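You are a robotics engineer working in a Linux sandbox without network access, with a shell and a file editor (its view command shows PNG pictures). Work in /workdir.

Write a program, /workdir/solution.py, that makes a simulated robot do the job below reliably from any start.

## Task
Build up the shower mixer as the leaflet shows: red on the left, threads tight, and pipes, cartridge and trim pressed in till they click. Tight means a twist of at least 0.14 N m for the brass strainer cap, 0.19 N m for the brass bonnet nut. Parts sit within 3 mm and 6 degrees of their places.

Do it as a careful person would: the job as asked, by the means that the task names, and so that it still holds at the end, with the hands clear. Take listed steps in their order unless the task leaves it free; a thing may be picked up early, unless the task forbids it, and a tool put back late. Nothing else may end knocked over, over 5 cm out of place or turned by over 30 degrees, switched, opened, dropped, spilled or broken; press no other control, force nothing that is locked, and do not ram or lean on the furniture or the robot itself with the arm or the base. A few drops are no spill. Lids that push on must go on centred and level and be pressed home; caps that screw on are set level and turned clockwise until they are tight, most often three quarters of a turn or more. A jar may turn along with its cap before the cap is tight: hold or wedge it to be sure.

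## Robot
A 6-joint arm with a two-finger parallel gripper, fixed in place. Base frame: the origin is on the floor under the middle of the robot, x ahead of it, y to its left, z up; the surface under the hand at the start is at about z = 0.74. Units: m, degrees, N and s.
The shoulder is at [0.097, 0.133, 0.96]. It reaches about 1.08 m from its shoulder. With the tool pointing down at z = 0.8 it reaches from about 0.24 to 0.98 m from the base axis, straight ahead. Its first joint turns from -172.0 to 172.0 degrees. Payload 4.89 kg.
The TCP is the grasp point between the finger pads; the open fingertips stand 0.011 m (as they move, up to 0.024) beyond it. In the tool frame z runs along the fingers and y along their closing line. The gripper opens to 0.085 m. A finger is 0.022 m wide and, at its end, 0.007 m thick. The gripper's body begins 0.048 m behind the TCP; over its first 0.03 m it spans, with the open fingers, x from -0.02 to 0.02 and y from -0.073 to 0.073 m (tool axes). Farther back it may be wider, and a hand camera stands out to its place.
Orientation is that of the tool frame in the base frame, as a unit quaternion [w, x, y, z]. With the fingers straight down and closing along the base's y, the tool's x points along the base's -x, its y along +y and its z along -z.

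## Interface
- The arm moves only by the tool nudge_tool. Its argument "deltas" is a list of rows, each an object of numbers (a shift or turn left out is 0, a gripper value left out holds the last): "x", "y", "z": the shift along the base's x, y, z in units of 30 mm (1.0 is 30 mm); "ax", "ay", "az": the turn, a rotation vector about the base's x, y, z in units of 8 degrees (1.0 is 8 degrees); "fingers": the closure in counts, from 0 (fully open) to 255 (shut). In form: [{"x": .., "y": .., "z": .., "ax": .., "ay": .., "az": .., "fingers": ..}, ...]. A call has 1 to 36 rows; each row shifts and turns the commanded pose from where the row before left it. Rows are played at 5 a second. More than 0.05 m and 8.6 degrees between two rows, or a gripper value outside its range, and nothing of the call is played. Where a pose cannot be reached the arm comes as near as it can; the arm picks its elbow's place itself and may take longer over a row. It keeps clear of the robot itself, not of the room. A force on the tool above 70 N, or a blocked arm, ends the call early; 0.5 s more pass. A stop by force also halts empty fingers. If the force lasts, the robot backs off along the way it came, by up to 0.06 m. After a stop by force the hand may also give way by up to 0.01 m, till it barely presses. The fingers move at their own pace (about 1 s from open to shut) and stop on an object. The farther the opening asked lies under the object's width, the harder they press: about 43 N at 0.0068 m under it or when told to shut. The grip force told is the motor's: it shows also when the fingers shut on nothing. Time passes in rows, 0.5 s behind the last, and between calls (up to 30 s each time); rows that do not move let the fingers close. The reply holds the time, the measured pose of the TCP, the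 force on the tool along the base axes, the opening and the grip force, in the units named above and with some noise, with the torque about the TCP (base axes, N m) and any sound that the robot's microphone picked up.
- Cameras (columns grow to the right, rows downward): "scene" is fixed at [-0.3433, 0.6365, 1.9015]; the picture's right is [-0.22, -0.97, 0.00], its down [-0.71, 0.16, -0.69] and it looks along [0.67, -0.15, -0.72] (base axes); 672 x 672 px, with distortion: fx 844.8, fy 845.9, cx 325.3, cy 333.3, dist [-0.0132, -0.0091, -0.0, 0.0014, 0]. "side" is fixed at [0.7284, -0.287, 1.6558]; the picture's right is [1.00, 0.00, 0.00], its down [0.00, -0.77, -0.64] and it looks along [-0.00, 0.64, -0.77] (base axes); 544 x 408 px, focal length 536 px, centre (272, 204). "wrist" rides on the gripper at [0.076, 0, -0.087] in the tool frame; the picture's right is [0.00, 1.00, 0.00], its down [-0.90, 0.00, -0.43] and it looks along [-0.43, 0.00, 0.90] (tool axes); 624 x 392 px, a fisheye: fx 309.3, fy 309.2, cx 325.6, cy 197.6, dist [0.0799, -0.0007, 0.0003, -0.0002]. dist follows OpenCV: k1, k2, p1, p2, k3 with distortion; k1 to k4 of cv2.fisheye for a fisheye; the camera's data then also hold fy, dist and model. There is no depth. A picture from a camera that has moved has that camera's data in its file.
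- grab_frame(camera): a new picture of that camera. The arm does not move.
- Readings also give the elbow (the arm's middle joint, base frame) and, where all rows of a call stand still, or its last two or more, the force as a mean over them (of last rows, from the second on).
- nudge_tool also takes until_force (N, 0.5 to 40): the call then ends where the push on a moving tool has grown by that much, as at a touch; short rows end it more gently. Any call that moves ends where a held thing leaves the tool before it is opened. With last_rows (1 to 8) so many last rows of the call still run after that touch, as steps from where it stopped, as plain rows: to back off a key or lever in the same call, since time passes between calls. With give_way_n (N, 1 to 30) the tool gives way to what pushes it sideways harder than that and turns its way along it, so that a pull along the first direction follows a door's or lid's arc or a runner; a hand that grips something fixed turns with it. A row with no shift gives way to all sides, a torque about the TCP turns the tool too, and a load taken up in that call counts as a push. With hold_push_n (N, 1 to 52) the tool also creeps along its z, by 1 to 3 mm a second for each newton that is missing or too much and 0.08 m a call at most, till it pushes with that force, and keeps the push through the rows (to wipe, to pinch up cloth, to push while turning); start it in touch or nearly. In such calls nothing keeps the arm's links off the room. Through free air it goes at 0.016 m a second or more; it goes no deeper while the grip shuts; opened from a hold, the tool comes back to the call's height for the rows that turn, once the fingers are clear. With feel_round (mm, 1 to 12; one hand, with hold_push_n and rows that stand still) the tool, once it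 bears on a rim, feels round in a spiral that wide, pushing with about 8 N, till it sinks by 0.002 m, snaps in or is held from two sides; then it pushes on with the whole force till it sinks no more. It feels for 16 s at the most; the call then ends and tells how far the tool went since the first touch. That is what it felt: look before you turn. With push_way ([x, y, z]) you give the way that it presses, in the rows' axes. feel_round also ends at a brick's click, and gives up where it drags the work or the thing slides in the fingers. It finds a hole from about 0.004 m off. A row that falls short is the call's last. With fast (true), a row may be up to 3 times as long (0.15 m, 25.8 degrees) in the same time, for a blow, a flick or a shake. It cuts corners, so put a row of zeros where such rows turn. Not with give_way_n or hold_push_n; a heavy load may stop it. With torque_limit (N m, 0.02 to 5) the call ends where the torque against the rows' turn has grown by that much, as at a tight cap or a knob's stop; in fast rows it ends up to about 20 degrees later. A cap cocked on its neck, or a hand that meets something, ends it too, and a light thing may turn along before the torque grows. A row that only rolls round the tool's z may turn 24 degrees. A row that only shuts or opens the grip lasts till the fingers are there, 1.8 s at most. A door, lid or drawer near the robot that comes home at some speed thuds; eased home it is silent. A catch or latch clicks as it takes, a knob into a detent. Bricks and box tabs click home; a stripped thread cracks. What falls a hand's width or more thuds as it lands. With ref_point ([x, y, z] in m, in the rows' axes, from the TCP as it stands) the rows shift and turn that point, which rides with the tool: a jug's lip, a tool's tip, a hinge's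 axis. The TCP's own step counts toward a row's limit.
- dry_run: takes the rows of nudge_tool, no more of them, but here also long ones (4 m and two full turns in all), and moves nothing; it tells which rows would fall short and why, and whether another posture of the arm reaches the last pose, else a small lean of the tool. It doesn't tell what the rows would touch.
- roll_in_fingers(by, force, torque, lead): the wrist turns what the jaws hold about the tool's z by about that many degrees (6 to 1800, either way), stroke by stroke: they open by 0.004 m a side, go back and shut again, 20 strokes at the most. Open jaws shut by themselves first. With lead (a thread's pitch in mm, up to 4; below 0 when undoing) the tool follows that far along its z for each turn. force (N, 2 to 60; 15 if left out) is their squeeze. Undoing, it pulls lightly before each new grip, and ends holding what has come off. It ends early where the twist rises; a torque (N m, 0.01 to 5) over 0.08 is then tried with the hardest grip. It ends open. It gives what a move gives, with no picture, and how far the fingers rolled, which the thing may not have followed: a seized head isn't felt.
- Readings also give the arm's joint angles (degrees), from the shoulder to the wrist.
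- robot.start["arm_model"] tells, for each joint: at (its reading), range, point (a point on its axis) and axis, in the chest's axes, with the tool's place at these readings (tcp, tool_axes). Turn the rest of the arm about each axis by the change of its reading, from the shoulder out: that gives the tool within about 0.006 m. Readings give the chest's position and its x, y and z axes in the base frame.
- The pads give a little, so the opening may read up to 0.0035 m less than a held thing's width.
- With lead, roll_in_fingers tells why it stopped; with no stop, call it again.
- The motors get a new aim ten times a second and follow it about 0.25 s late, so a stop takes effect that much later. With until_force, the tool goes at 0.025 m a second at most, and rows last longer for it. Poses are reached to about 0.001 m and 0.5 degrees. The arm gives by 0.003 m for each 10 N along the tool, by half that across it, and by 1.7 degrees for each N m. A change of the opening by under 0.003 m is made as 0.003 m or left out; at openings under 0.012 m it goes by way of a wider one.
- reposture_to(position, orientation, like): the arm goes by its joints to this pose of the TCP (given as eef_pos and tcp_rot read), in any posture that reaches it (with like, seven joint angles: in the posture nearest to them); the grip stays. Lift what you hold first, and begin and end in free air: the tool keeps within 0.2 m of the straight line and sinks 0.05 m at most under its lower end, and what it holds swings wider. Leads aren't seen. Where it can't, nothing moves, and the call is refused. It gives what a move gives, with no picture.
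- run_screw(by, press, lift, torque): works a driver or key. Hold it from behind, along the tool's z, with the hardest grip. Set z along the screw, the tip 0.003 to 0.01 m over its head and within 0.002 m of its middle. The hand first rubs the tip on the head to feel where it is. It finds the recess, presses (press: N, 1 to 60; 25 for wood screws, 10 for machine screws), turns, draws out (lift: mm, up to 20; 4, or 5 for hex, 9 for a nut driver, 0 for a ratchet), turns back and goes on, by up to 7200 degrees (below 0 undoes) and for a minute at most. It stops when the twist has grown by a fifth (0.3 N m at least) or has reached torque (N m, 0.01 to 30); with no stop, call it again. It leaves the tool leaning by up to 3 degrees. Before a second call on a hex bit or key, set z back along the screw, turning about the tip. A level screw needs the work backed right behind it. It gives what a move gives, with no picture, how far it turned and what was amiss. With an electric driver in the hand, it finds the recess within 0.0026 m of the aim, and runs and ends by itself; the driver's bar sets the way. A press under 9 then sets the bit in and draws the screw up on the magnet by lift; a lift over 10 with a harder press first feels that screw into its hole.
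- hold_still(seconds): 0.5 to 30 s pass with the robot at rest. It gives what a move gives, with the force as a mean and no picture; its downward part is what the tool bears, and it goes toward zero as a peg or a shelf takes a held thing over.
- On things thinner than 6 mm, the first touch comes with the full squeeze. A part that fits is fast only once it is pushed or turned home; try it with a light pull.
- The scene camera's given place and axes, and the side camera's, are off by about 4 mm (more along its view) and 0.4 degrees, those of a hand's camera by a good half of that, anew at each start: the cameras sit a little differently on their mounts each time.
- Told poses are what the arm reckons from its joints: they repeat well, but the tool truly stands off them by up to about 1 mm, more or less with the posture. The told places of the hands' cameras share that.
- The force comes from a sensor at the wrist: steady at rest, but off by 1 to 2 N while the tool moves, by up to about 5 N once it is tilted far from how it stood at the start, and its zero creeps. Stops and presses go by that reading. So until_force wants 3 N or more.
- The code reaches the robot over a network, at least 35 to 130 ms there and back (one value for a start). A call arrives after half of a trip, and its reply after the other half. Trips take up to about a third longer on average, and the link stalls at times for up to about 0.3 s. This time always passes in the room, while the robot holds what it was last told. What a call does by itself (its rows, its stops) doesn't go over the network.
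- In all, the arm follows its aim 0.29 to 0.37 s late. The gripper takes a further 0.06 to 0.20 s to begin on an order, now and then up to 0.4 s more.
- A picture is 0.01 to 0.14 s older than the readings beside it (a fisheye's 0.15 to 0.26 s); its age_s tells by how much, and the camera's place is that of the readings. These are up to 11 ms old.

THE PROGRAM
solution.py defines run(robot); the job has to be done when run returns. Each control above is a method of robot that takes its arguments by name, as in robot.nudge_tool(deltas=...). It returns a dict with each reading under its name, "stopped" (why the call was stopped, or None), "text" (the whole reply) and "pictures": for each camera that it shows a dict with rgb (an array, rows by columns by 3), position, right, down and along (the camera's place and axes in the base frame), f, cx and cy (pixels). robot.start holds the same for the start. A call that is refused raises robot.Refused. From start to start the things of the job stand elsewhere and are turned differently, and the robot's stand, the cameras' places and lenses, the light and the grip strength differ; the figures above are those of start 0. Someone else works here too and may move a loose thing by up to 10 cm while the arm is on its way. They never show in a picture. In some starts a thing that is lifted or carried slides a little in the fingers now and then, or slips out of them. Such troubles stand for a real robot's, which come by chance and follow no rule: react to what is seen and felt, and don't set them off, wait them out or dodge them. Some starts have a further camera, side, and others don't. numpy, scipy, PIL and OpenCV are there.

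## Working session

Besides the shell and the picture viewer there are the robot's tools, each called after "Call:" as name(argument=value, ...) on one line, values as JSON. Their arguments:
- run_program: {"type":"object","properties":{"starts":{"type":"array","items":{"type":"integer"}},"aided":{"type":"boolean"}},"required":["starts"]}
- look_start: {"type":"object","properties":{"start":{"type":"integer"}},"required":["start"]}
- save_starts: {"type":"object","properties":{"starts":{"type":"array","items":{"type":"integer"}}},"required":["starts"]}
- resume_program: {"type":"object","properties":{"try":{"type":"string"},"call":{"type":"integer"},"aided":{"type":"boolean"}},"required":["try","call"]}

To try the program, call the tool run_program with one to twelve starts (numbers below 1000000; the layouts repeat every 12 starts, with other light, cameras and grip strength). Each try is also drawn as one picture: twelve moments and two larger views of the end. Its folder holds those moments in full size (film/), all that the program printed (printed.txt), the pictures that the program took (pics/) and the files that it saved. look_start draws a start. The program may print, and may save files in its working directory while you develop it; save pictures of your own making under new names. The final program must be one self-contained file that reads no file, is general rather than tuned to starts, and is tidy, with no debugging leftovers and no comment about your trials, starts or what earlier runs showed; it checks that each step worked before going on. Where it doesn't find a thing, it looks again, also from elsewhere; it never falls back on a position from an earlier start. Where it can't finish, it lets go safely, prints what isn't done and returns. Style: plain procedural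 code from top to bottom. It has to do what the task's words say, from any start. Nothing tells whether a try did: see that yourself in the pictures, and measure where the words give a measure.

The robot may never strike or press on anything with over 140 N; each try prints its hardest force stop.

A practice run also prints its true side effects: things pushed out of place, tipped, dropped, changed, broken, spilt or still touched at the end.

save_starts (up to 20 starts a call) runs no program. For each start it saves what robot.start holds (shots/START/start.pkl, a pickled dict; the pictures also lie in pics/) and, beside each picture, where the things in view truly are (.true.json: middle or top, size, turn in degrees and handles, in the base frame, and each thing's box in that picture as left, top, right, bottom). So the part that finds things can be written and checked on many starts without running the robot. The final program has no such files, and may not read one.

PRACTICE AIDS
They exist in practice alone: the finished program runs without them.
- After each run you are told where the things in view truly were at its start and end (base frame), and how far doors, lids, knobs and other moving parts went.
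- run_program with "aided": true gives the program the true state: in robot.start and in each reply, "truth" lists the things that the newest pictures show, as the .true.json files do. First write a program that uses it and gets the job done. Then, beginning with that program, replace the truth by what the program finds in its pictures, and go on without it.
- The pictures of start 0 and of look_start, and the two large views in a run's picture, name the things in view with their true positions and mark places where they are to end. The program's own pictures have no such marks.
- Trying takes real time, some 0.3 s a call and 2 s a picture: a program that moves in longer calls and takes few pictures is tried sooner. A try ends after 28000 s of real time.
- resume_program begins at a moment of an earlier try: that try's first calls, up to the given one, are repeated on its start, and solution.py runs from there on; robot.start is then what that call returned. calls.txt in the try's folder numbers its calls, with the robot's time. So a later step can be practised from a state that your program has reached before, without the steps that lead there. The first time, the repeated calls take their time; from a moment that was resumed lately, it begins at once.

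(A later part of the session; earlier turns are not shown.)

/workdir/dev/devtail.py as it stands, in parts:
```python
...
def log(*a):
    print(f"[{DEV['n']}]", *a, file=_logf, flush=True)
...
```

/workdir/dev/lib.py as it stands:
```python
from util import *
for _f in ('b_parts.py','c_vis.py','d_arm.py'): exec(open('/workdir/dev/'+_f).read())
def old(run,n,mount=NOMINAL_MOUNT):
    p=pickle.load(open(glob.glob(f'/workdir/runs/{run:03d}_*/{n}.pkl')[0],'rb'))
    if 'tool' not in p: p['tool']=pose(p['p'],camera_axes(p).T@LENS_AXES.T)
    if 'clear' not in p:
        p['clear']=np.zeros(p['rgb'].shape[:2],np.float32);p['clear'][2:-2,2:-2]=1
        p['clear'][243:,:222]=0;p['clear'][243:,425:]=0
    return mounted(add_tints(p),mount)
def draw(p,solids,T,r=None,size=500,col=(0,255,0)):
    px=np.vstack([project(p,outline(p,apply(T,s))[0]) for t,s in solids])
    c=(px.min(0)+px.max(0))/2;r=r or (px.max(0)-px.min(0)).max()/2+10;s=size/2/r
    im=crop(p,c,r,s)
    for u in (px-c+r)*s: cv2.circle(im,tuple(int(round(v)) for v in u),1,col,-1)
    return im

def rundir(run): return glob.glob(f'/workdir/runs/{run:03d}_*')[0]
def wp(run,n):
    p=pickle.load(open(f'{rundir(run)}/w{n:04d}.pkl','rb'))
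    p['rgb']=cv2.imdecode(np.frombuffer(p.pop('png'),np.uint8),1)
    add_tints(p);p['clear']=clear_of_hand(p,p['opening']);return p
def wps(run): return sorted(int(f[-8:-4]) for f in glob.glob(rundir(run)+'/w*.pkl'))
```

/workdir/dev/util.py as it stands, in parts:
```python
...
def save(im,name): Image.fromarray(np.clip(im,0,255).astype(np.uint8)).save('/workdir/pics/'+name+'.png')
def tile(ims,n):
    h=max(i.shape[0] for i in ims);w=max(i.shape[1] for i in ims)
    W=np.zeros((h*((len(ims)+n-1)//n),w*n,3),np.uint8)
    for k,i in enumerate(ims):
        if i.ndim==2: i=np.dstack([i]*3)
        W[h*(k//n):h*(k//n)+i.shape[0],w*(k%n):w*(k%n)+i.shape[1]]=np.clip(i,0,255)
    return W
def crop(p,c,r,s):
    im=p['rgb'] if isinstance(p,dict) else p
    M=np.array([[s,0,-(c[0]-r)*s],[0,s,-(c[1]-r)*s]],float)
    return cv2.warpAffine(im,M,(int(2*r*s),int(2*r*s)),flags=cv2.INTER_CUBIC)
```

Call:
run_program(starts=[1,5], aided=true)

```text
start 1: the program ran to its end; ended at 522 s after 392 calls; force stops 0; side effects: none; picture: runs/010_start1/film.png
truly, at the start (base frame, m): inlet strainer middle [0.511, 0.608, 0.76], turned 45.0 degrees; inlet strainer middle [0.476, 0.376, 0.76], turned 93.0 degrees; red limit ring middle [0.808, 0.48, 0.746], turned 100.0 degrees; chrome sleeve middle [0.828, 0.171, 0.77], turned 147.0 degrees; red supply pipe middle [0.379, 0.691, 0.748], turned -115.0 degrees; brass strainer cap middle [0.636, 0.514, 0.753], turned 119.0 degrees; blue supply pipe middle [0.794, 0.35, 0.748], turned -171.0 degrees; brass strainer cap middle [0.404, 0.462, 0.753], turned 153.0 degrees; valve cartridge middle [0.312, 0.632, 0.753], turned -100.0 degrees; brass bonnet nut middle [0.614, 0.265, 0.749], turned 139.0 degrees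; chrome trim plate middle [0.402, 0.778, 0.763], turned 53.0 degrees; shower lever middle [0.872, 0.398, 0.755], turned -116.0 degrees; white lever button middle [0.683, 0.485, 0.748], turned -59.0 degrees
truly, at the end (base frame, m): inlet strainer middle [0.511, 0.608, 0.76], turned 45.0 degrees; inlet strainer middle [0.476, 0.376, 0.76], turned 93.0 degrees; red limit ring middle [0.538, 0.467, 0.861], turned 133.0 degrees; chrome sleeve middle [0.538, 0.467, 0.845], turned -125.0 degrees; red supply pipe middle [0.379, 0.69, 0.748], turned -115.0 degrees; brass strainer cap middle [0.636, 0.514, 0.753], turned 119.0 degrees; blue supply pipe middle [0.643, 0.361, 0.794], turned 134.0 degrees; brass strainer cap middle [0.404, 0.462, 0.753], turned 153.0 degrees; valve cartridge middle [0.537, 0.468, 0.851], turned 47.0 degrees; brass bonnet nut middle [0.537, 0.467, 0.846], turned -79.0 degrees; chrome trim plate middle [0.538, 0.467, 0.859], turned -45.0 degrees; shower lever middle [0.516, 0.444, 0.898], turned -45.0 degrees; white lever button middle [0.538, 0.466, 0.916], turned -45.0 degrees; leaflet middle [0.766, 0.73, 0.873], turned -47.0 degrees

start 5: the program crashed; ended at 103 s after 73 calls; force stops 0; side effects: none; picture: runs/010_start5/film.png
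truly, at the start (base frame, m): inlet strainer middle [0.316, 0.504, 0.76], turned -96.0 degrees; inlet strainer middle [0.5, 0.354, 0.76], turned -18.0 degrees; red limit ring middle [0.593, 0.352, 0.746], turned -144.0 degrees; chrome sleeve middle [0.908, 0.258, 0.77], turned 15.0 degrees; red supply pipe middle [0.298, 0.725, 0.748], turned -138.0 degrees; brass strainer cap middle [0.194, 0.684, 0.753], turned 10.0 degrees; blue supply pipe middle [0.708, 0.361, 0.748], turned -166.0 degrees; brass strainer cap middle [0.659, 0.443, 0.753], turned 4.0 degrees; valve cartridge middle [0.271, 0.542, 0.753], turned 144.0 degrees; brass bonnet nut middle [0.734, 0.475, 0.749], turned -136.0 degrees; chrome trim plate middle [0.264, 0.885, 0.757], turned 176.0 degrees; shower lever middle [0.779, 0.262, 0.755], turned -51.0 degrees; white lever button middle [0.491, 0.22, 0.748], turned 32.0 degrees
truly, at the end (base frame, m): inlet strainer middle [0.316, 0.504, 0.76], turned -96.0 degrees; inlet strainer middle [0.5, 0.354, 0.76], turned -18.0 degrees; red limit ring middle [0.593, 0.352, 0.746], turned -144.0 degrees; chrome sleeve middle [0.908, 0.258, 0.77], turned 15.0 degrees; red supply pipe middle [0.298, 0.725, 0.748], turned -138.0 degrees; brass strainer cap middle [0.194, 0.684, 0.753], turned 10.0 degrees; blue supply pipe middle [0.607, 0.396, 0.794], turned -173.0 degrees; brass strainer cap middle [0.659, 0.443, 0.753], turned 4.0 degrees; valve cartridge middle [0.271, 0.542, 0.753], turned 144.0 degrees; brass bonnet nut middle [0.734, 0.475, 0.749], turned -136.0 degrees; chrome trim plate middle [0.264, 0.885, 0.757], turned 176.0 degrees; shower lever middle [0.779, 0.262, 0.755], turned -51.0 degrees; white lever button middle [0.491, 0.22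, 0.748], turned 32.0 degrees; trim plate rest middle [0.375, 0.834, 0.746], turned -48.0 degrees
Traceback (most recent call last):
  File "solution.py", line 653, in run
    _run(_Proxy(robot))
    ~~~~^^^^^^^^^^^^^^^
  File "solution.py", line 612, in run
    f(B); break
    ~^^^
  File "solution.py", line 567, in cartridge
    grip = pick("cartridge", look_at("cartridge"), lambda T: bearing(-T[:3, 2]), 0.017, 0.002, along=0.069, pitch=40, slack=(3, 3, 1, 1, 1, 3))
  File "solution.py", line 485, in pick
    settle(G, 0.0006, 3)
    ~~~~~~^^^^^^^^^^^^^^
  File "solution.py", line 375, in settle
    follow([shifted(goal, 0.002 * UP), goal, goal])
    ~~~~~~^^^^^^^^^^^^^^^^^^^^^^^^^^^^^^^^^^^^^^^^^
  File "solution.py", line 357, in follow
    if note(ARM["robot"].nudge_tool(deltas=rows, **options))["stopped"]:
            ~~~~~~~~~~~~~~~~~~~~~~~^^^^^^^^^^^^^^^^^^^^^^^^
  File "solution.py", line 632, in call
    r = f(**kw); DEV["n"] += 1
Refused: row 1 steps farther than a row can; nothing moved
```

```bash
cd /workdir/dev; cat > lg.sh <<'E'
#!/bin/bash
# lg.sh RUN_START [width]
grep -v -E "pic [0-9]|nudge_ n[0-9]+ t.*q7 [-0-9.]+$|hold_s" /workdir/runs/$1/log.txt | sed -e 's/: the force on the tool changed by as much as was asked//; s/; the commanded pose now lies on the row.s line, as far along as the tool got//; s/   \. nudge_//' | cut -c1-${2:-330}
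E
./lg.sh 010_start1 500
```

```text
[8] body [0.5377 0.4668 0.74  ] -45.008734112695876 0.7806122448979592 [-0.7, 1.6, 1.2]
[11] fit blue pipe [-0.6, -0.2, 0.0] [0.  0.  0.7] 0.63
[12]  n7 until_force=8 t 25.1 [253.7, 107.3, 26.3] F [0.5, -0.1, 0.1] Mz -0.01 op 29.1 0.0 q7 -82.4
[15] grip [-32.2, -0.4, 18.7]
[21] inhand blue pipe [0.4, -0.1, 0.3] [-0.5  4.  -0. ] 0.74
[21] TRUTH blue supply pipe [177.6, -0.3, 56.0] yaw -76 tilt 90 [0.788, 0.804]
[22]  n21 until_force=5 t 44.6 [161.8, -0.0, 74.8] F [1.6, -0.4, 0.6] Mz -0.02 op 15.3 60.3 q7 65.0 stopped in row 17
[23] lowered [194.1, -0.2, 56.3]
[23] TRUTH blue supply pipe [149.3, -0.3, 56.0] yaw -55 tilt 90 [0.788, 0.804]
[31] ramp blue pipe (7, 194.2) (12, 194.2) (16, 194.2) (21, 194.2) (27, 194.3) (33, 194.2) (35, 194.1) (40, 194.0) 
[32] TRUTH blue supply pipe [149.3, -0.3, 57.0] yaw -18 tilt 91 [0.788, 0.806]
[43] TRUTH blue supply pipe [149.3, -0.3, 54.0] yaw -168 tilt 87 [0.785, 0.804]
[45]  n12 until_force=5 t 68.5 [205.0, 0.5, 69.2] F [1.2, 0.1, -0.2] Mz -0.01 op 0.0 51.5 q7 61.1 stopped in row 7
[46] lowered [205.1, 0.5, 69.1]
[59] ramp blue pipe (6, 204.9) (11, 204.7) (14, 205.0) (19, 204.9) (24, 204.5) (28, 204.5) (34, 204.5) (38, 204.4) (43, 204.3) (46, 204.0) (51, 204.0) (56, 203.9) (62, 203.8) 
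[60] TRUTH blue supply pipe [149.3, -0.3, 56.0] yaw 89 tilt 90 [0.789, 0.804]
[62] TRUTH blue supply pipe [149.3, -0.3, 54.0] yaw 179 tilt 87 [0.785, 0.804]
[65] fit cartridge [-0.8, -0.4, -0.6] [-0.   0.2  0.3] 0.62
[66]  n7 until_force=8 t 91.3 [-253.8, -25.6, 27.0] F [-0.4, -0.6, 0.6] Mz 0.0 op 30.9 0.0 q7 46.0
[70] grip [52.4, -0.3, 63.5]
[77] inhand cartridge [-0.9, 0.1, 1.5] [-0.1 -3.3  0.2] 0.6
[77] TRUTH valve cartridge [-97.4, -199.0, 57.0] yaw -19 tilt 0 [0.744, 0.85]
[78]  n7 until_force=5 t 111.4 [-87.2, -207.9, 80.8] F [-0.0, 0.6, 1.5] Mz 0.13 op 16.5 60.9 q7 -95.2 stopped in row 4
[79] lowered [-100.1, -200.5, -0.2]
[82] TRUTH valve cartridge [-98.9, -199.0, 53.0] yaw -19 tilt 0 [0.74, 0.846]
[84] fit cartridge [-0.0, -3.3, 0.0] [ 0.   0.  -0.9] 0.44
[85]  n7 until_force=8 t 122.4 [-98.7, -200.5, 86.3] F [0.4, 0.3, 0.5] Mz 0.0 op 32.4 0.0 q7 -95.6
[87] grip [0.7, 0.2, 86.4]
[96] inhand cartridge [-0.7, 0.4, -0.8] [-0.3 -1.   0. ] 0.44
[96] TRUTH valve cartridge [-2.0, -0.3, 163.0] yaw 91 tilt 0 [0.85, 0.956]
[97]  n36 until_force=5 t 147.6 [0.1, 0.1, 162.1] F [-0.4, 0.4, -1.7] Mz -0.01 op 16.5 60.5 q7 148.1 stopped in row 21
[98] lowered [-0.0, 0.3, 75.7]
[98] TRUTH valve cartridge [-2.0, -0.3, 128.0] yaw 92 tilt 0 [0.815, 0.922]
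[118] ramp cartridge (0, 75.7) (4, 75.7) (6, 75.7) (9, 74.7) (10, 73.2) (10, 72.0) (10, 70.3) (9, 68.6) (11, 67.3) (13, 66.8) (13, 66.1) (12, 64.1) (12, 62.2) (14, 61.7) (14, 60.0) (16, 59.9) (17, 58.5) (20, 58.3) (23, 57.8) (25, 57.8) 
[119] TRUTH valve cartridge [-2.0, -0.3, 111.0] yaw 92 tilt 0 [0.798, 0.904]
[130] TRUTH valve cartridge [-2.0, -0.3, 111.0] yaw 92 tilt 0 [0.798, 0.904]
[134] fit nut [0.1, 0.5, 0.0] [0. 0. 0.] 0.86
[135]  n7 until_force=8 t 190.7 [194.2, -89.5, 25.2] F [-0.1, -0.0, 0.6] Mz 0.02 op 57.9 0.0 q7 -36.0
[140] grip [-0.2, -0.2, 26.9]
[147] inhand nut [-0.6, 0.1, 0.8] [-0.6 -0.7  0. ] 0.74
[147] TRUTH brass bonnet nut [0.1, 0.4, 181.0] yaw -180 tilt 0 [0.912, 0.93]
[148]  n36 until_force=5 t 214.9 [-0.0, 0.1, 131.9] F [-0.2, -0.4, -0.1] Mz -0.01 op 44.4 58.5 q7 -12.3 stopped in row 36
[149] lowered [0.1, 0.1, 105.0]
[149] TRUTH brass bonnet nut [0.1, 0.4, 114.0] yaw -180 tilt 1 [0.845, 0.863]
[153]  n15 hold_push_n=5 torque_limit=0.12 t 224.7 [0.0, -0.3, 132.0] F [0.1, -1.1, 1.5] Mz -0.37 op 42.9 51.9 q7 29.6 stopped in row 11: the torque grew by the amount asked; the commanded pose is now the measured one
[153] stroke [0.1, 0.0, 105.1]
[154] TRUTH brass bonnet nut [-0.6, -0.3, 106.0] yaw -27 tilt 0 [0.837, 0.855]
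[158] TRUTH brass bonnet nut [-0.6, -0.3, 106.0] yaw -33 tilt 0 [0.837, 0.855]
[161] fit ring [0.7, -0.1, 0.0] [0. 0. 0.] 0.97
[162]  n7 until_force=8 t 236.7 [182.0, 200.4, 24.7] F [-0.4, 0.1, 0.1] Mz 0.01 op 44.1 0.1 q7 13.1
[167] grip [-0.1, -0.1, 25.6]
[172] inhand ring [-0.5, -0.0, 0.8] [ 0.2 -0.9 -0. ] 0.98
[172] TRUTH red limit ring [-0.6, -0.3, 178.0] yaw -180 tilt 0 [0.912, 0.924]
[173]  n36 until_force=5 t 257.7 [0.3, 0.2, 140.9] F [0.2, -1.1, 0.6] Mz 0.0 op 30.0 60.5 q7 -12.4 stopped in row 31
[174] lowered [0.2, 0.4, 115.3]
[174] TRUTH red limit ring [0.1, 0.4, 121.0] yaw -180 tilt 0 [0.855, 0.867]
[190] ramp ring (2, 115.3) (7, 115.3) (9, 115.2) (13, 115.2) (15, 115.2) (19, 115.2) (21, 114.6) (24, 114.5) (28, 114.5) (30, 114.5) (34, 114.4) (35, 113.1) (38, 113.1) (40, 113.1) (44, 113.1) (46, 113.1) 
[191] TRUTH red limit ring [0.1, 0.4, 121.0] yaw 176 tilt 0 [0.855, 0.867]
[202] TRUTH red limit ring [0.8, -0.3, 121.0] yaw 176 tilt 0 [0.855, 0.867]
[205] fit sleeve [0.8, 0.3, 0.0] [0. 0. 0.] 0.89
[206]  n7 until_force=8 t 293.6 [414.3, -4.9, 62.5] F [0.1, -0.4, 0.1] Mz -0.01 op 63.6 0.0 q7 35.7
[210] grip [-0.0, -0.1, 63.4]
[214] inhand sleeve [0.2, -0.1, 0.1] [-0.1 -0.1  0. ] 0.54
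[214] TRUTH chrome sleeve [0.1, -1.0, 202.0] yaw -83 tilt 0 [0.912, 0.972]
[215]  n36 until_force=5 t 314.1 [-0.0, -0.2, 163.6] F [-0.7, -0.0, -0.8] Mz 0.0 op 49.5 56.7 q7 -12.2
[216]  n10 until_force=5 t 316.8 [-0.0, -0.2, 145.8] F [-0.8, -0.8, -0.9] Mz 0.01 op 49.5 56.4 q7 -12.2
[217] lowered [-0.0, -0.2, 82.5]
[217] TRUTH chrome sleeve [0.1, -1.0, 112.0] yaw -83 tilt 0 [0.822, 0.882]
[237] ramp sleeve (-1, 80.9) (0, 79.4) (0, 78.0) (0, 76.6) (0, 75.1) (3, 75.1) (8, 75.0) (9, 75.0) (14, 74.9) (15, 74.9) (20, 74.9) (19, 73.9) (23, 73.8) (25, 73.8) (29, 73.8) (32, 73.6) (33, 72.9) (34, 71.8) (35, 70.6) (36, 69.8) 
[238] TRUTH chrome sleeve [0.1, 0.4, 105.0] yaw -81 tilt 0 [0.815, 0.875]
[249] TRUTH chrome sleeve [0.1, -1.0, 105.0] yaw -80 tilt 0 [0.815, 0.875]
[252] fit plate [-0.2, -0.4, 0.0] [ 0.   0.  -0.3] 0.91
[253]  n7 until_force=8 t 356.5 [-317.3, 123.1, 41.1] F [-0.6, -0.3, 0.4] Mz 0.0 op 70.5 0.0 q7 -85.9
[256] grip [-0.2, 0.3, 30.0]
[265] inhand plate [-0.5, 0.4, -0.0] [-0.4  0.4 -0. ] 0.81
[265] TRUTH chrome trim plate [-0.6, -0.3, 182.0] yaw 0 tilt 1 [0.91, 0.933]
[266]  n36 until_force=5 t 380.6 [-0.1, -0.8, 165.6] F [0.1, -0.4, -1.8] Mz 0.0 op 56.7 58.4 q7 -11.7 stopped in row 22
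[267] lowered [0.1, -0.5, 135.1]
[267] TRUTH chrome trim plate [-0.6, -0.3, 145.0] yaw 0 tilt 3 [0.87, 0.9]
[287] ramp plate (-1, 133.4) (-2, 132.2) (-1, 130.6) (-1, 129.5) (-1, 127.5) (-1, 126.1) (-1, 124.5) (-1, 123.1) (-1, 121.4) (-1, 120.5) (-1, 118.7) (-1, 116.8) (-1, 115.9) (-2, 114.2) (0, 112.7) (0, 111.8) (0, 110.3) (2, 109.8) (4, 109.4) (7, 109.4) 
[288] TRUTH chrome trim plate [0.1, 0.4, 119.0] yaw 0 tilt 0 [0.849, 0.869]
[298] TRUTH chrome trim plate [0.1, 0.4, 119.0] yaw 0 tilt 0 [0.849, 0.869]
[301] fit lever [1.1, -0.6, 0.0] [0.  0.  0.7] 0.55
[302]  n7 until_force=8 t 419.1 [315.3, 198.3, 33.8] F [-0.6, -1.2, 0.2] Mz 0.0 op 56.1 0.1 q7 41.5
[307] grip [0.0, -0.0, 34.3]
[310] inhand lever [-0.1, 0.0, 0.0] [-0.3  0.3 -0. ] 0.37
[310] TRUTH shower lever [-0.6, -32.9, 187.0] yaw 0 tilt 0 [0.912, 0.942]
[311]  n36 until_force=5 t 436.1 [-0.2, 0.6, 179.7] F [-0.2, 0.4, 1.6] Mz 0.01 op 42.0 58.8 q7 -12.4 stopped in row 16
[312] lowered [-0.1, 0.5, 145.4]
[312] TRUTH shower lever [0.1, -32.1, 160.0] yaw 0 tilt 0 [0.885, 0.915]
[332] ramp lever (4, 145.3) (6, 145.2) (10, 145.2) (12, 145.1) (16, 145.0) (19, 144.9) (22, 144.8) (24, 144.8) (26, 144.5) (24, 142.1) (28, 141.9) (28, 140.7) (28, 139.3) (28, 137.7) (28, 136.4) (28, 135.2) (29, 134.2) (30, 133.1) (30, 131.3) (30, 131.1) 
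[333] TRUTH shower lever [0.8, -31.4, 159.0] yaw -1 tilt 0 [0.884, 0.914]
[344] TRUTH shower lever [0.8, -32.9, 159.0] yaw 0 tilt 1 [0.883, 0.914]
[347] fit button [-0.6, -0.6, 0.0] [0. 0. 0.] 0.78
[348]  n7 until_force=8 t 473.4 [89.1, 113.9, 31.0] F [-0.3, -0.3, 2.5] Mz 0.0 op 39.9 0.1 q7 -2.8
[353] grip [-0.4, -0.3, 32.3]
[362] inhand button [0.1, 0.6, 0.2] [-0.  -0.2  0. ] 0.42
[362] TRUTH white lever button [0.8, 1.1, 198.0] yaw 0 tilt 0 [0.93, 0.946]
[363]  n36 until_force=5 t 494.8 [0.5, -0.7, 201.4] F [0.0, -1.1, 0.9] Mz -0.01 op 26.1 60.6 q7 -12.1 stopped in row 13
[364] lowered [0.5, -0.1, 169.1]
[364] TRUTH white lever button [0.1, 0.4, 177.0] yaw 0 tilt 0 [0.909, 0.925]
[371]  n1 t 501.9 [0.2, -0.7, 200.1] F [0.8, -5.1, 19.4] Mz 0.01 op 26.1 60.9 q7 -12.1 heard: snap
[380] ramp button (4, 169.0) (6, 169.0) (8, 168.9) (12, 168.9) (14, 168.8) (18, 168.7) (19, 167.8) (23, 167.7) (25, 167.7) (29, 167.7) (31, 167.7) (35, 167.8) (37, 167.7) (40, 167.6) (43, 167.5) (45, 167.5) 
[381] TRUTH white lever button [0.8, 1.1, 176.0] yaw 0 tilt 1 [0.908, 0.924]
[392] TRUTH white lever button [0.8, -0.3, 176.0] yaw 0 tilt 1 [0.908, 0.924]
[392] done, real s 505
```

```bash
cd /workdir/dev; ./lg.sh 010_start5 500; tail -12 ../runs/010_start5/log.txt | cut -c1-400
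```

```text
[8] body [0.5023 0.5018 0.74  ] -45.08298904092323 0.7903703703703704 [-2.4, -2.0, -0.6]
[11] fit blue pipe [-0.4, 0.3, 0.0] [0.  0.  0.3] 0.69
[12]  n7 until_force=8 t 25.8 [233.3, 52.4, 26.3] F [0.4, -0.2, 0.3] Mz 0.01 op 28.9 0.0 q7 -84.5
[14] grip [-32.1, -0.5, 19.0]
[17] inhand blue pipe [0.2, -0.0, -0.6] [1.5 4.1 0. ] 0.83
[17] TRUTH blue supply pipe [178.6, -0.5, 57.0] yaw 97 tilt 90 [0.79, 0.805]
[18]  n22 until_force=5 t 38.6 [179.8, -0.1, 74.5] F [0.1, 0.1, 0.1] Mz 0.0 op 15.2 65.8 q7 67.0 stopped in row 9
[19] lowered [212.5, -0.0, 55.9]
[19] TRUTH blue supply pipe [168.0, 0.1, 57.0] yaw 83 tilt 90 [0.789, 0.805]
[36] ramp blue pipe (5, 212.0) (9, 212.0) (2, 206.8) (3, 205.1) (1, 203.0) (3, 201.3) (3, 199.2) (1, 196.9) (3, 195.2) (3, 193.6) (7, 193.6) (14, 193.6) (18, 193.6) (23, 193.6) (27, 193.6) (32, 193.7) (40, 193.7) 
[37] TRUTH blue supply pipe [148.9, -0.6, 57.0] yaw 13 tilt 91 [0.788, 0.806]
[48] TRUTH blue supply pipe [149.6, 0.1, 54.0] yaw -136 tilt 87 [0.784, 0.805]
[50]  n11 until_force=5 t 72.7 [205.4, -0.4, 69.0] F [1.4, 0.4, 0.2] Mz -0.01 op 0.0 55.3 q7 65.2 stopped in row 7
[51] lowered [205.4, -0.4, 68.9]
[64] ramp blue pipe (6, 205.2) (9, 205.1) (16, 204.7) (19, 204.7) (25, 204.4) (28, 204.4) (33, 204.5) (37, 204.4) (43, 204.1) (46, 203.9) (52, 203.9) (56, 203.9) (61, 203.9) 
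[65] TRUTH blue supply pipe [148.2, 0.1, 56.0] yaw -90 tilt 90 [0.788, 0.804]
[67] TRUTH blue supply pipe [148.9, -0.6, 54.0] yaw -128 tilt 87 [0.784, 0.805]
[70]  n18 t 99.4 [-182.3, -161.3, 209.2] F [-0.6, -2.1, -0.9] Mz -0.12 op 30.7 0.0 q7 -175.1 out of reach, approached as far as the arm can: row 12 (row 12: joint 6 at its end (1 is at the shoulder); short by 0.003 m and 4.0 degrees)
[71] fit cartridge [-0.5, -0.6, 0.1] [-0.1  0.1  0. ] 0.71
[72]  n7 until_force=8 t 102.5 [-182.1, -161.9, 159.3] F [-1.1, -2.6, -0.5] Mz -0.15 op 30.7 0.1 q7 -175.0
[64]    . nudge_ n1 t 86.0 [203.9, -0.1, 73.2] F [61.4, -0.3, 4.3] Mz -0.05 op 0.0 56.4 q7 66.6
[64] ramp blue pipe (6, 205.2) (9, 205.1) (16, 204.7) (19, 204.7) (25, 204.4) (28, 204.4) (33, 204.5) (37, 204.4) (43, 204.1) (46, 203.9) (52, 203.9) (56, 203.9) (61, 203.9) 
[65]    pic 65
[65] TRUTH blue supply pipe [148.2, 0.1, 56.0] yaw -90 tilt 90 [0.788, 0.804]
[66]    . nudge_ n6 t 88.1 [219.3, -0.5, 68.7] F [-0.1, 0.3, 0.3] Mz 0.0 op 0.0 52.8 q7 63.8
[67]    pic 67
[67] TRUTH blue supply pipe [148.9, -0.6, 54.0] yaw -128 tilt 87 [0.784, 0.805]
[69]    . nudge_ n36 t 96.2 [-74.8, -118.9, 209.6] F [-0.5, -1.8, -1.1] Mz -0.07 op 30.7 0.1 q7 -112.6
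[70]    . nudge_ n18 t 99.4 [-182.3, -161.3, 209.2] F [-0.6, -2.1, -0.9] Mz -0.12 op 30.7 0.0 q7 -175.1 out of reach, approached as far as the arm can: row 12 (row 12: joint 6 at its end (1 is at the shoulder); short by 0.003 m and 4.0 degrees)
[71]    pic 71
[71] fit cartridge [-0.5, -0.6, 0.1] [-0.1  0.1  0. ] 0.71
[72]    . nudge_ n7 until_force=8 t 102.5 [-182.1, -161.9, 159.3] F [-1.1, -2.6, -0.5] Mz -0.15 op 30.7 0.1 q7 -175.0
```

```bash
cd /workdir/dev
ls ../runs/004_start5/*.pkl | xargs -n1 basename | tr '\n' ' '; cat > t9.py <<'E'
from lib import *
import lib
def wq(d,n):
    p=pickle.load(open(f'/workdir/runs/{d}/w{n:04d}.pkl','rb'));p['rgb']=cv2.imdecode(np.frombuffer(p.pop('png'),np.uint8),1);return p
ims=[]
for d,n,c,r in (('010_start1',11,(325,190),110),('010_start1',21,(325,190),140),('010_start5',11,(325,190),110),('010_start5',17,(325,190),140),('008_start1',50,(325,190),140),('010_start5',67,(325,130),130)):
    ims.append(crop(wq(d,n),c,r,250/r))
save(tile(ims,3),'a')
E
python3 t9.py
```

```text
button_0.pkl button_1.pkl cap_0.pkl cap_1.pkl cartridge_0.pkl cartridge_1.pkl cartridge_2.pkl cartridge_3.pkl lever_0.pkl lever_1.pkl lever_2.pkl nut_0.pkl nut_1.pkl pipe_0.pkl pipe_1.pkl plate_0.pkl plate_1.pkl ring_0.pkl ring_1.pkl sleeve_0.pkl sleeve_1.pkl strainer_0.pkl strainer_1.pkl 
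```

View /workdir/pics/a.png

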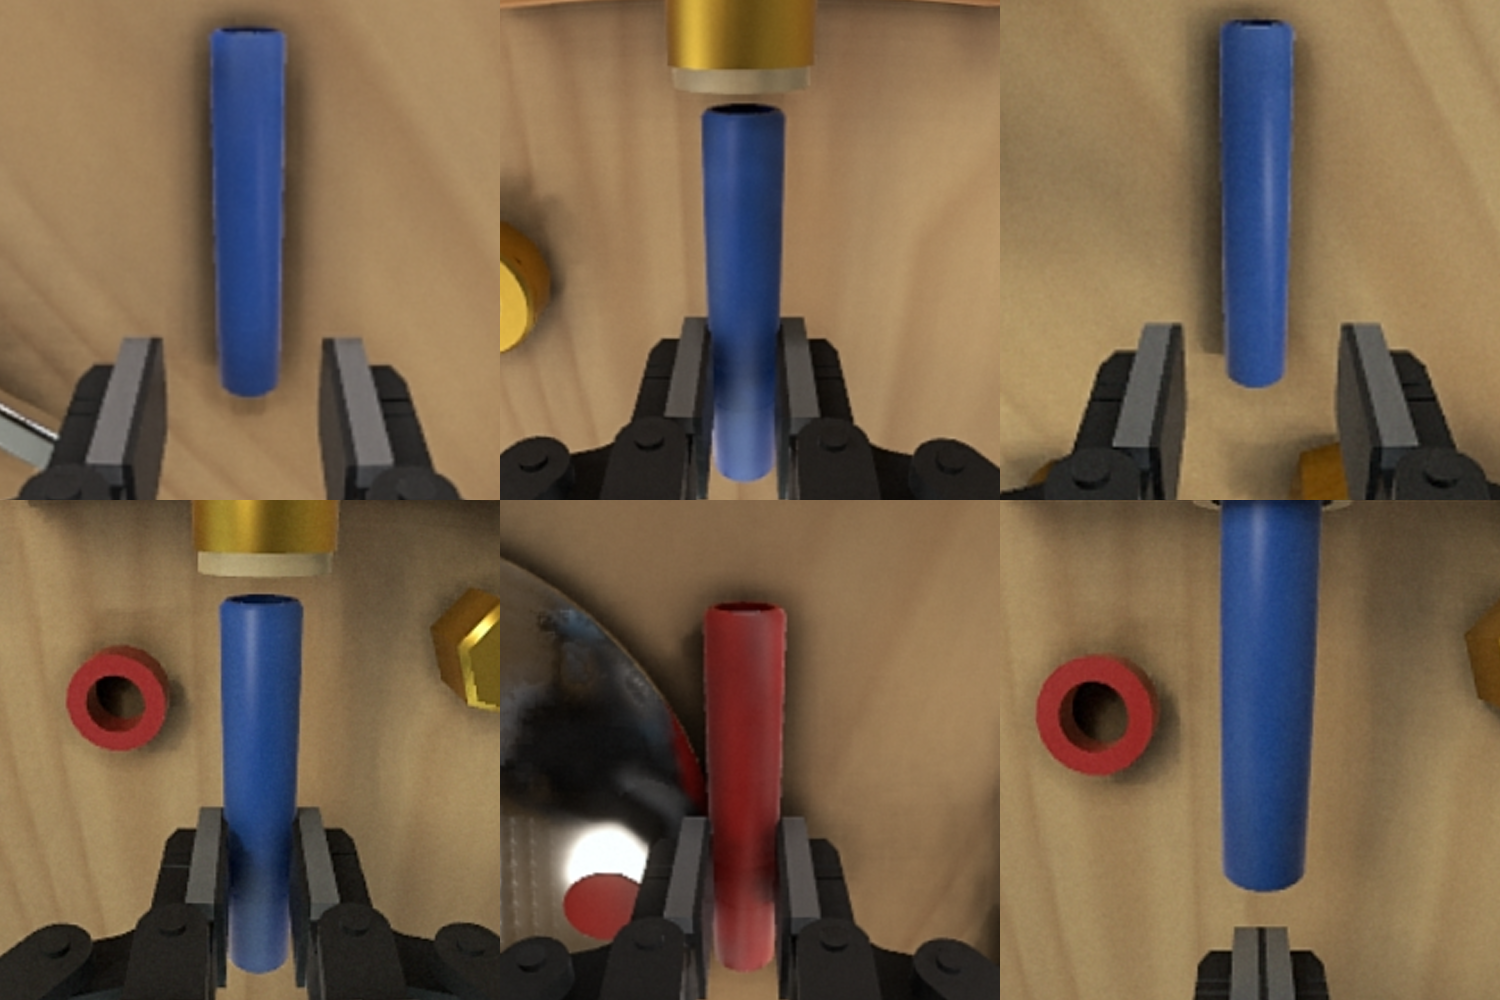

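```bash
cd /workdir/runs; grep -h -n "heard" */log.txt | cut -c1-220; grep -E "^\[(2[2-9]|3[01]|149|15[0-7])\]" 010_start1/log.txt | cut -c1-200
```

```text
443:[371]    . nudge_ n1 t 501.9 [0.2, -0.7, 200.1] F [0.8, -5.1, 19.4] Mz 0.01 op 26.1 60.9 q7 -12.1 heard: snap
[22]    . nudge_ n21 until_force=5 t 44.6 [161.8, -0.0, 74.8] F [1.6, -0.4, 0.6] Mz -0.02 op 15.3 60.3 q7 65.0 stopped in row 17: the force on the tool changed by as much as was asked; the commanded p
[23]    . hold_s seconds=0.5 t 45.7 [161.8, -0.0, 74.8] F [0.9, -0.4, 0.8] Mz -0.02 op 15.3 60.4 q7 65.0
[23] lowered [194.1, -0.2, 56.3]
[23] TRUTH blue supply pipe [149.3, -0.3, 56.0] yaw -55 tilt 90 [0.788, 0.804]
[24]    . nudge_ n1 t 46.6 [161.8, -0.0, 75.0] F [6.6, -0.6, 1.1] Mz -0.01 op 15.3 61.2 q7 65.1
[25]    . nudge_ n1 t 47.4 [161.7, -0.1, 75.3] F [12.0, -0.6, 0.1] Mz 0.01 op 15.3 60.5 q7 65.2
[26]    . nudge_ n1 t 48.3 [161.7, 0.0, 75.3] F [16.2, -1.6, 0.6] Mz 0.07 op 15.3 60.8 q7 65.1
[27]    . nudge_ n1 t 49.1 [161.7, 0.0, 75.4] F [21.0, 0.2, 0.9] Mz -0.02 op 15.3 60.9 q7 65.4
[28]    . nudge_ n1 t 50.0 [161.7, -0.1, 75.5] F [26.9, 1.1, 0.6] Mz -0.06 op 15.3 60.9 q7 65.6
[29]    . nudge_ n1 t 50.9 [161.5, -0.1, 75.6] F [32.9, 0.6, -0.7] Mz -0.03 op 15.3 61.1 q7 65.7
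[30]    . nudge_ n1 t 51.7 [161.4, -0.1, 75.6] F [35.5, -0.6, -0.5] Mz 0.0 op 15.3 61.0 q7 65.8
[31]    . nudge_ n1 t 52.6 [161.1, -0.1, 75.6] F [39.9, -0.6, -0.6] Mz 0.03 op 15.3 60.2 q7 65.9
[31] ramp blue pipe (7, 194.2) (12, 194.2) (16, 194.2) (21, 194.2) (27, 194.3) (33, 194.2) (35, 194.1) (40, 194.0) 
[149]    . hold_s seconds=0.5 t 216.0 [-0.0, 0.1, 131.9] F [-0.0, -0.5, -0.2] Mz -0.01 op 44.4 58.4 q7 -12.3
[149] lowered [0.1, 0.1, 105.0]
[149] TRUTH brass bonnet nut [0.1, 0.4, 114.0] yaw -180 tilt 1 [0.845, 0.863]
[150]    . nudge_ n2 t 217.2 [-0.0, 0.1, 131.9] F [-0.0, -0.4, 0.0] Mz 0.0 op 56.4 0.1 q7 -12.3
[151]    . nudge_ n7 t 219.3 [0.2, -0.4, 131.8] F [-0.3, -0.3, 0.2] Mz -0.02 op 56.4 0.0 q7 -165.0
[152]    . nudge_ n2 t 221.0 [-0.2, -0.2, 132.1] F [-0.6, -0.6, 0.3] Mz -0.02 op 44.4 57.8 q7 -165.0
[153]    . nudge_ n15 hold_push_n=5 torque_limit=0.12 t 224.7 [0.0, -0.3, 132.0] F [0.1, -1.1, 1.5] Mz -0.37 op 42.9 51.9 q7 29.6 stopped in row 11: the torque grew by the amount asked; the commanded 
[153] stroke [0.1, 0.0, 105.1]
[154]    pic 154
[154] TRUTH brass bonnet nut [-0.6, -0.3, 106.0] yaw -27 tilt 0 [0.837, 0.855]
[155]    . nudge_ n1 t 225.7 [0.0, -0.3, 132.0] F [-0.4, -0.8, 2.9] Mz 0.44 op 42.9 50.6 q7 35.6
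[156]    . nudge_ n2 t 227.2 [-0.3, -0.3, 131.0] F [-0.2, -0.4, 0.9] Mz -0.02 op 57.3 0.0 q7 36.7
[157]    . nudge_ n7 t 229.3 [-0.1, -0.1, 211.0] F [-0.4, 0.1, -1.1] Mz -0.02 op 57.3 0.1 q7 36.7
```

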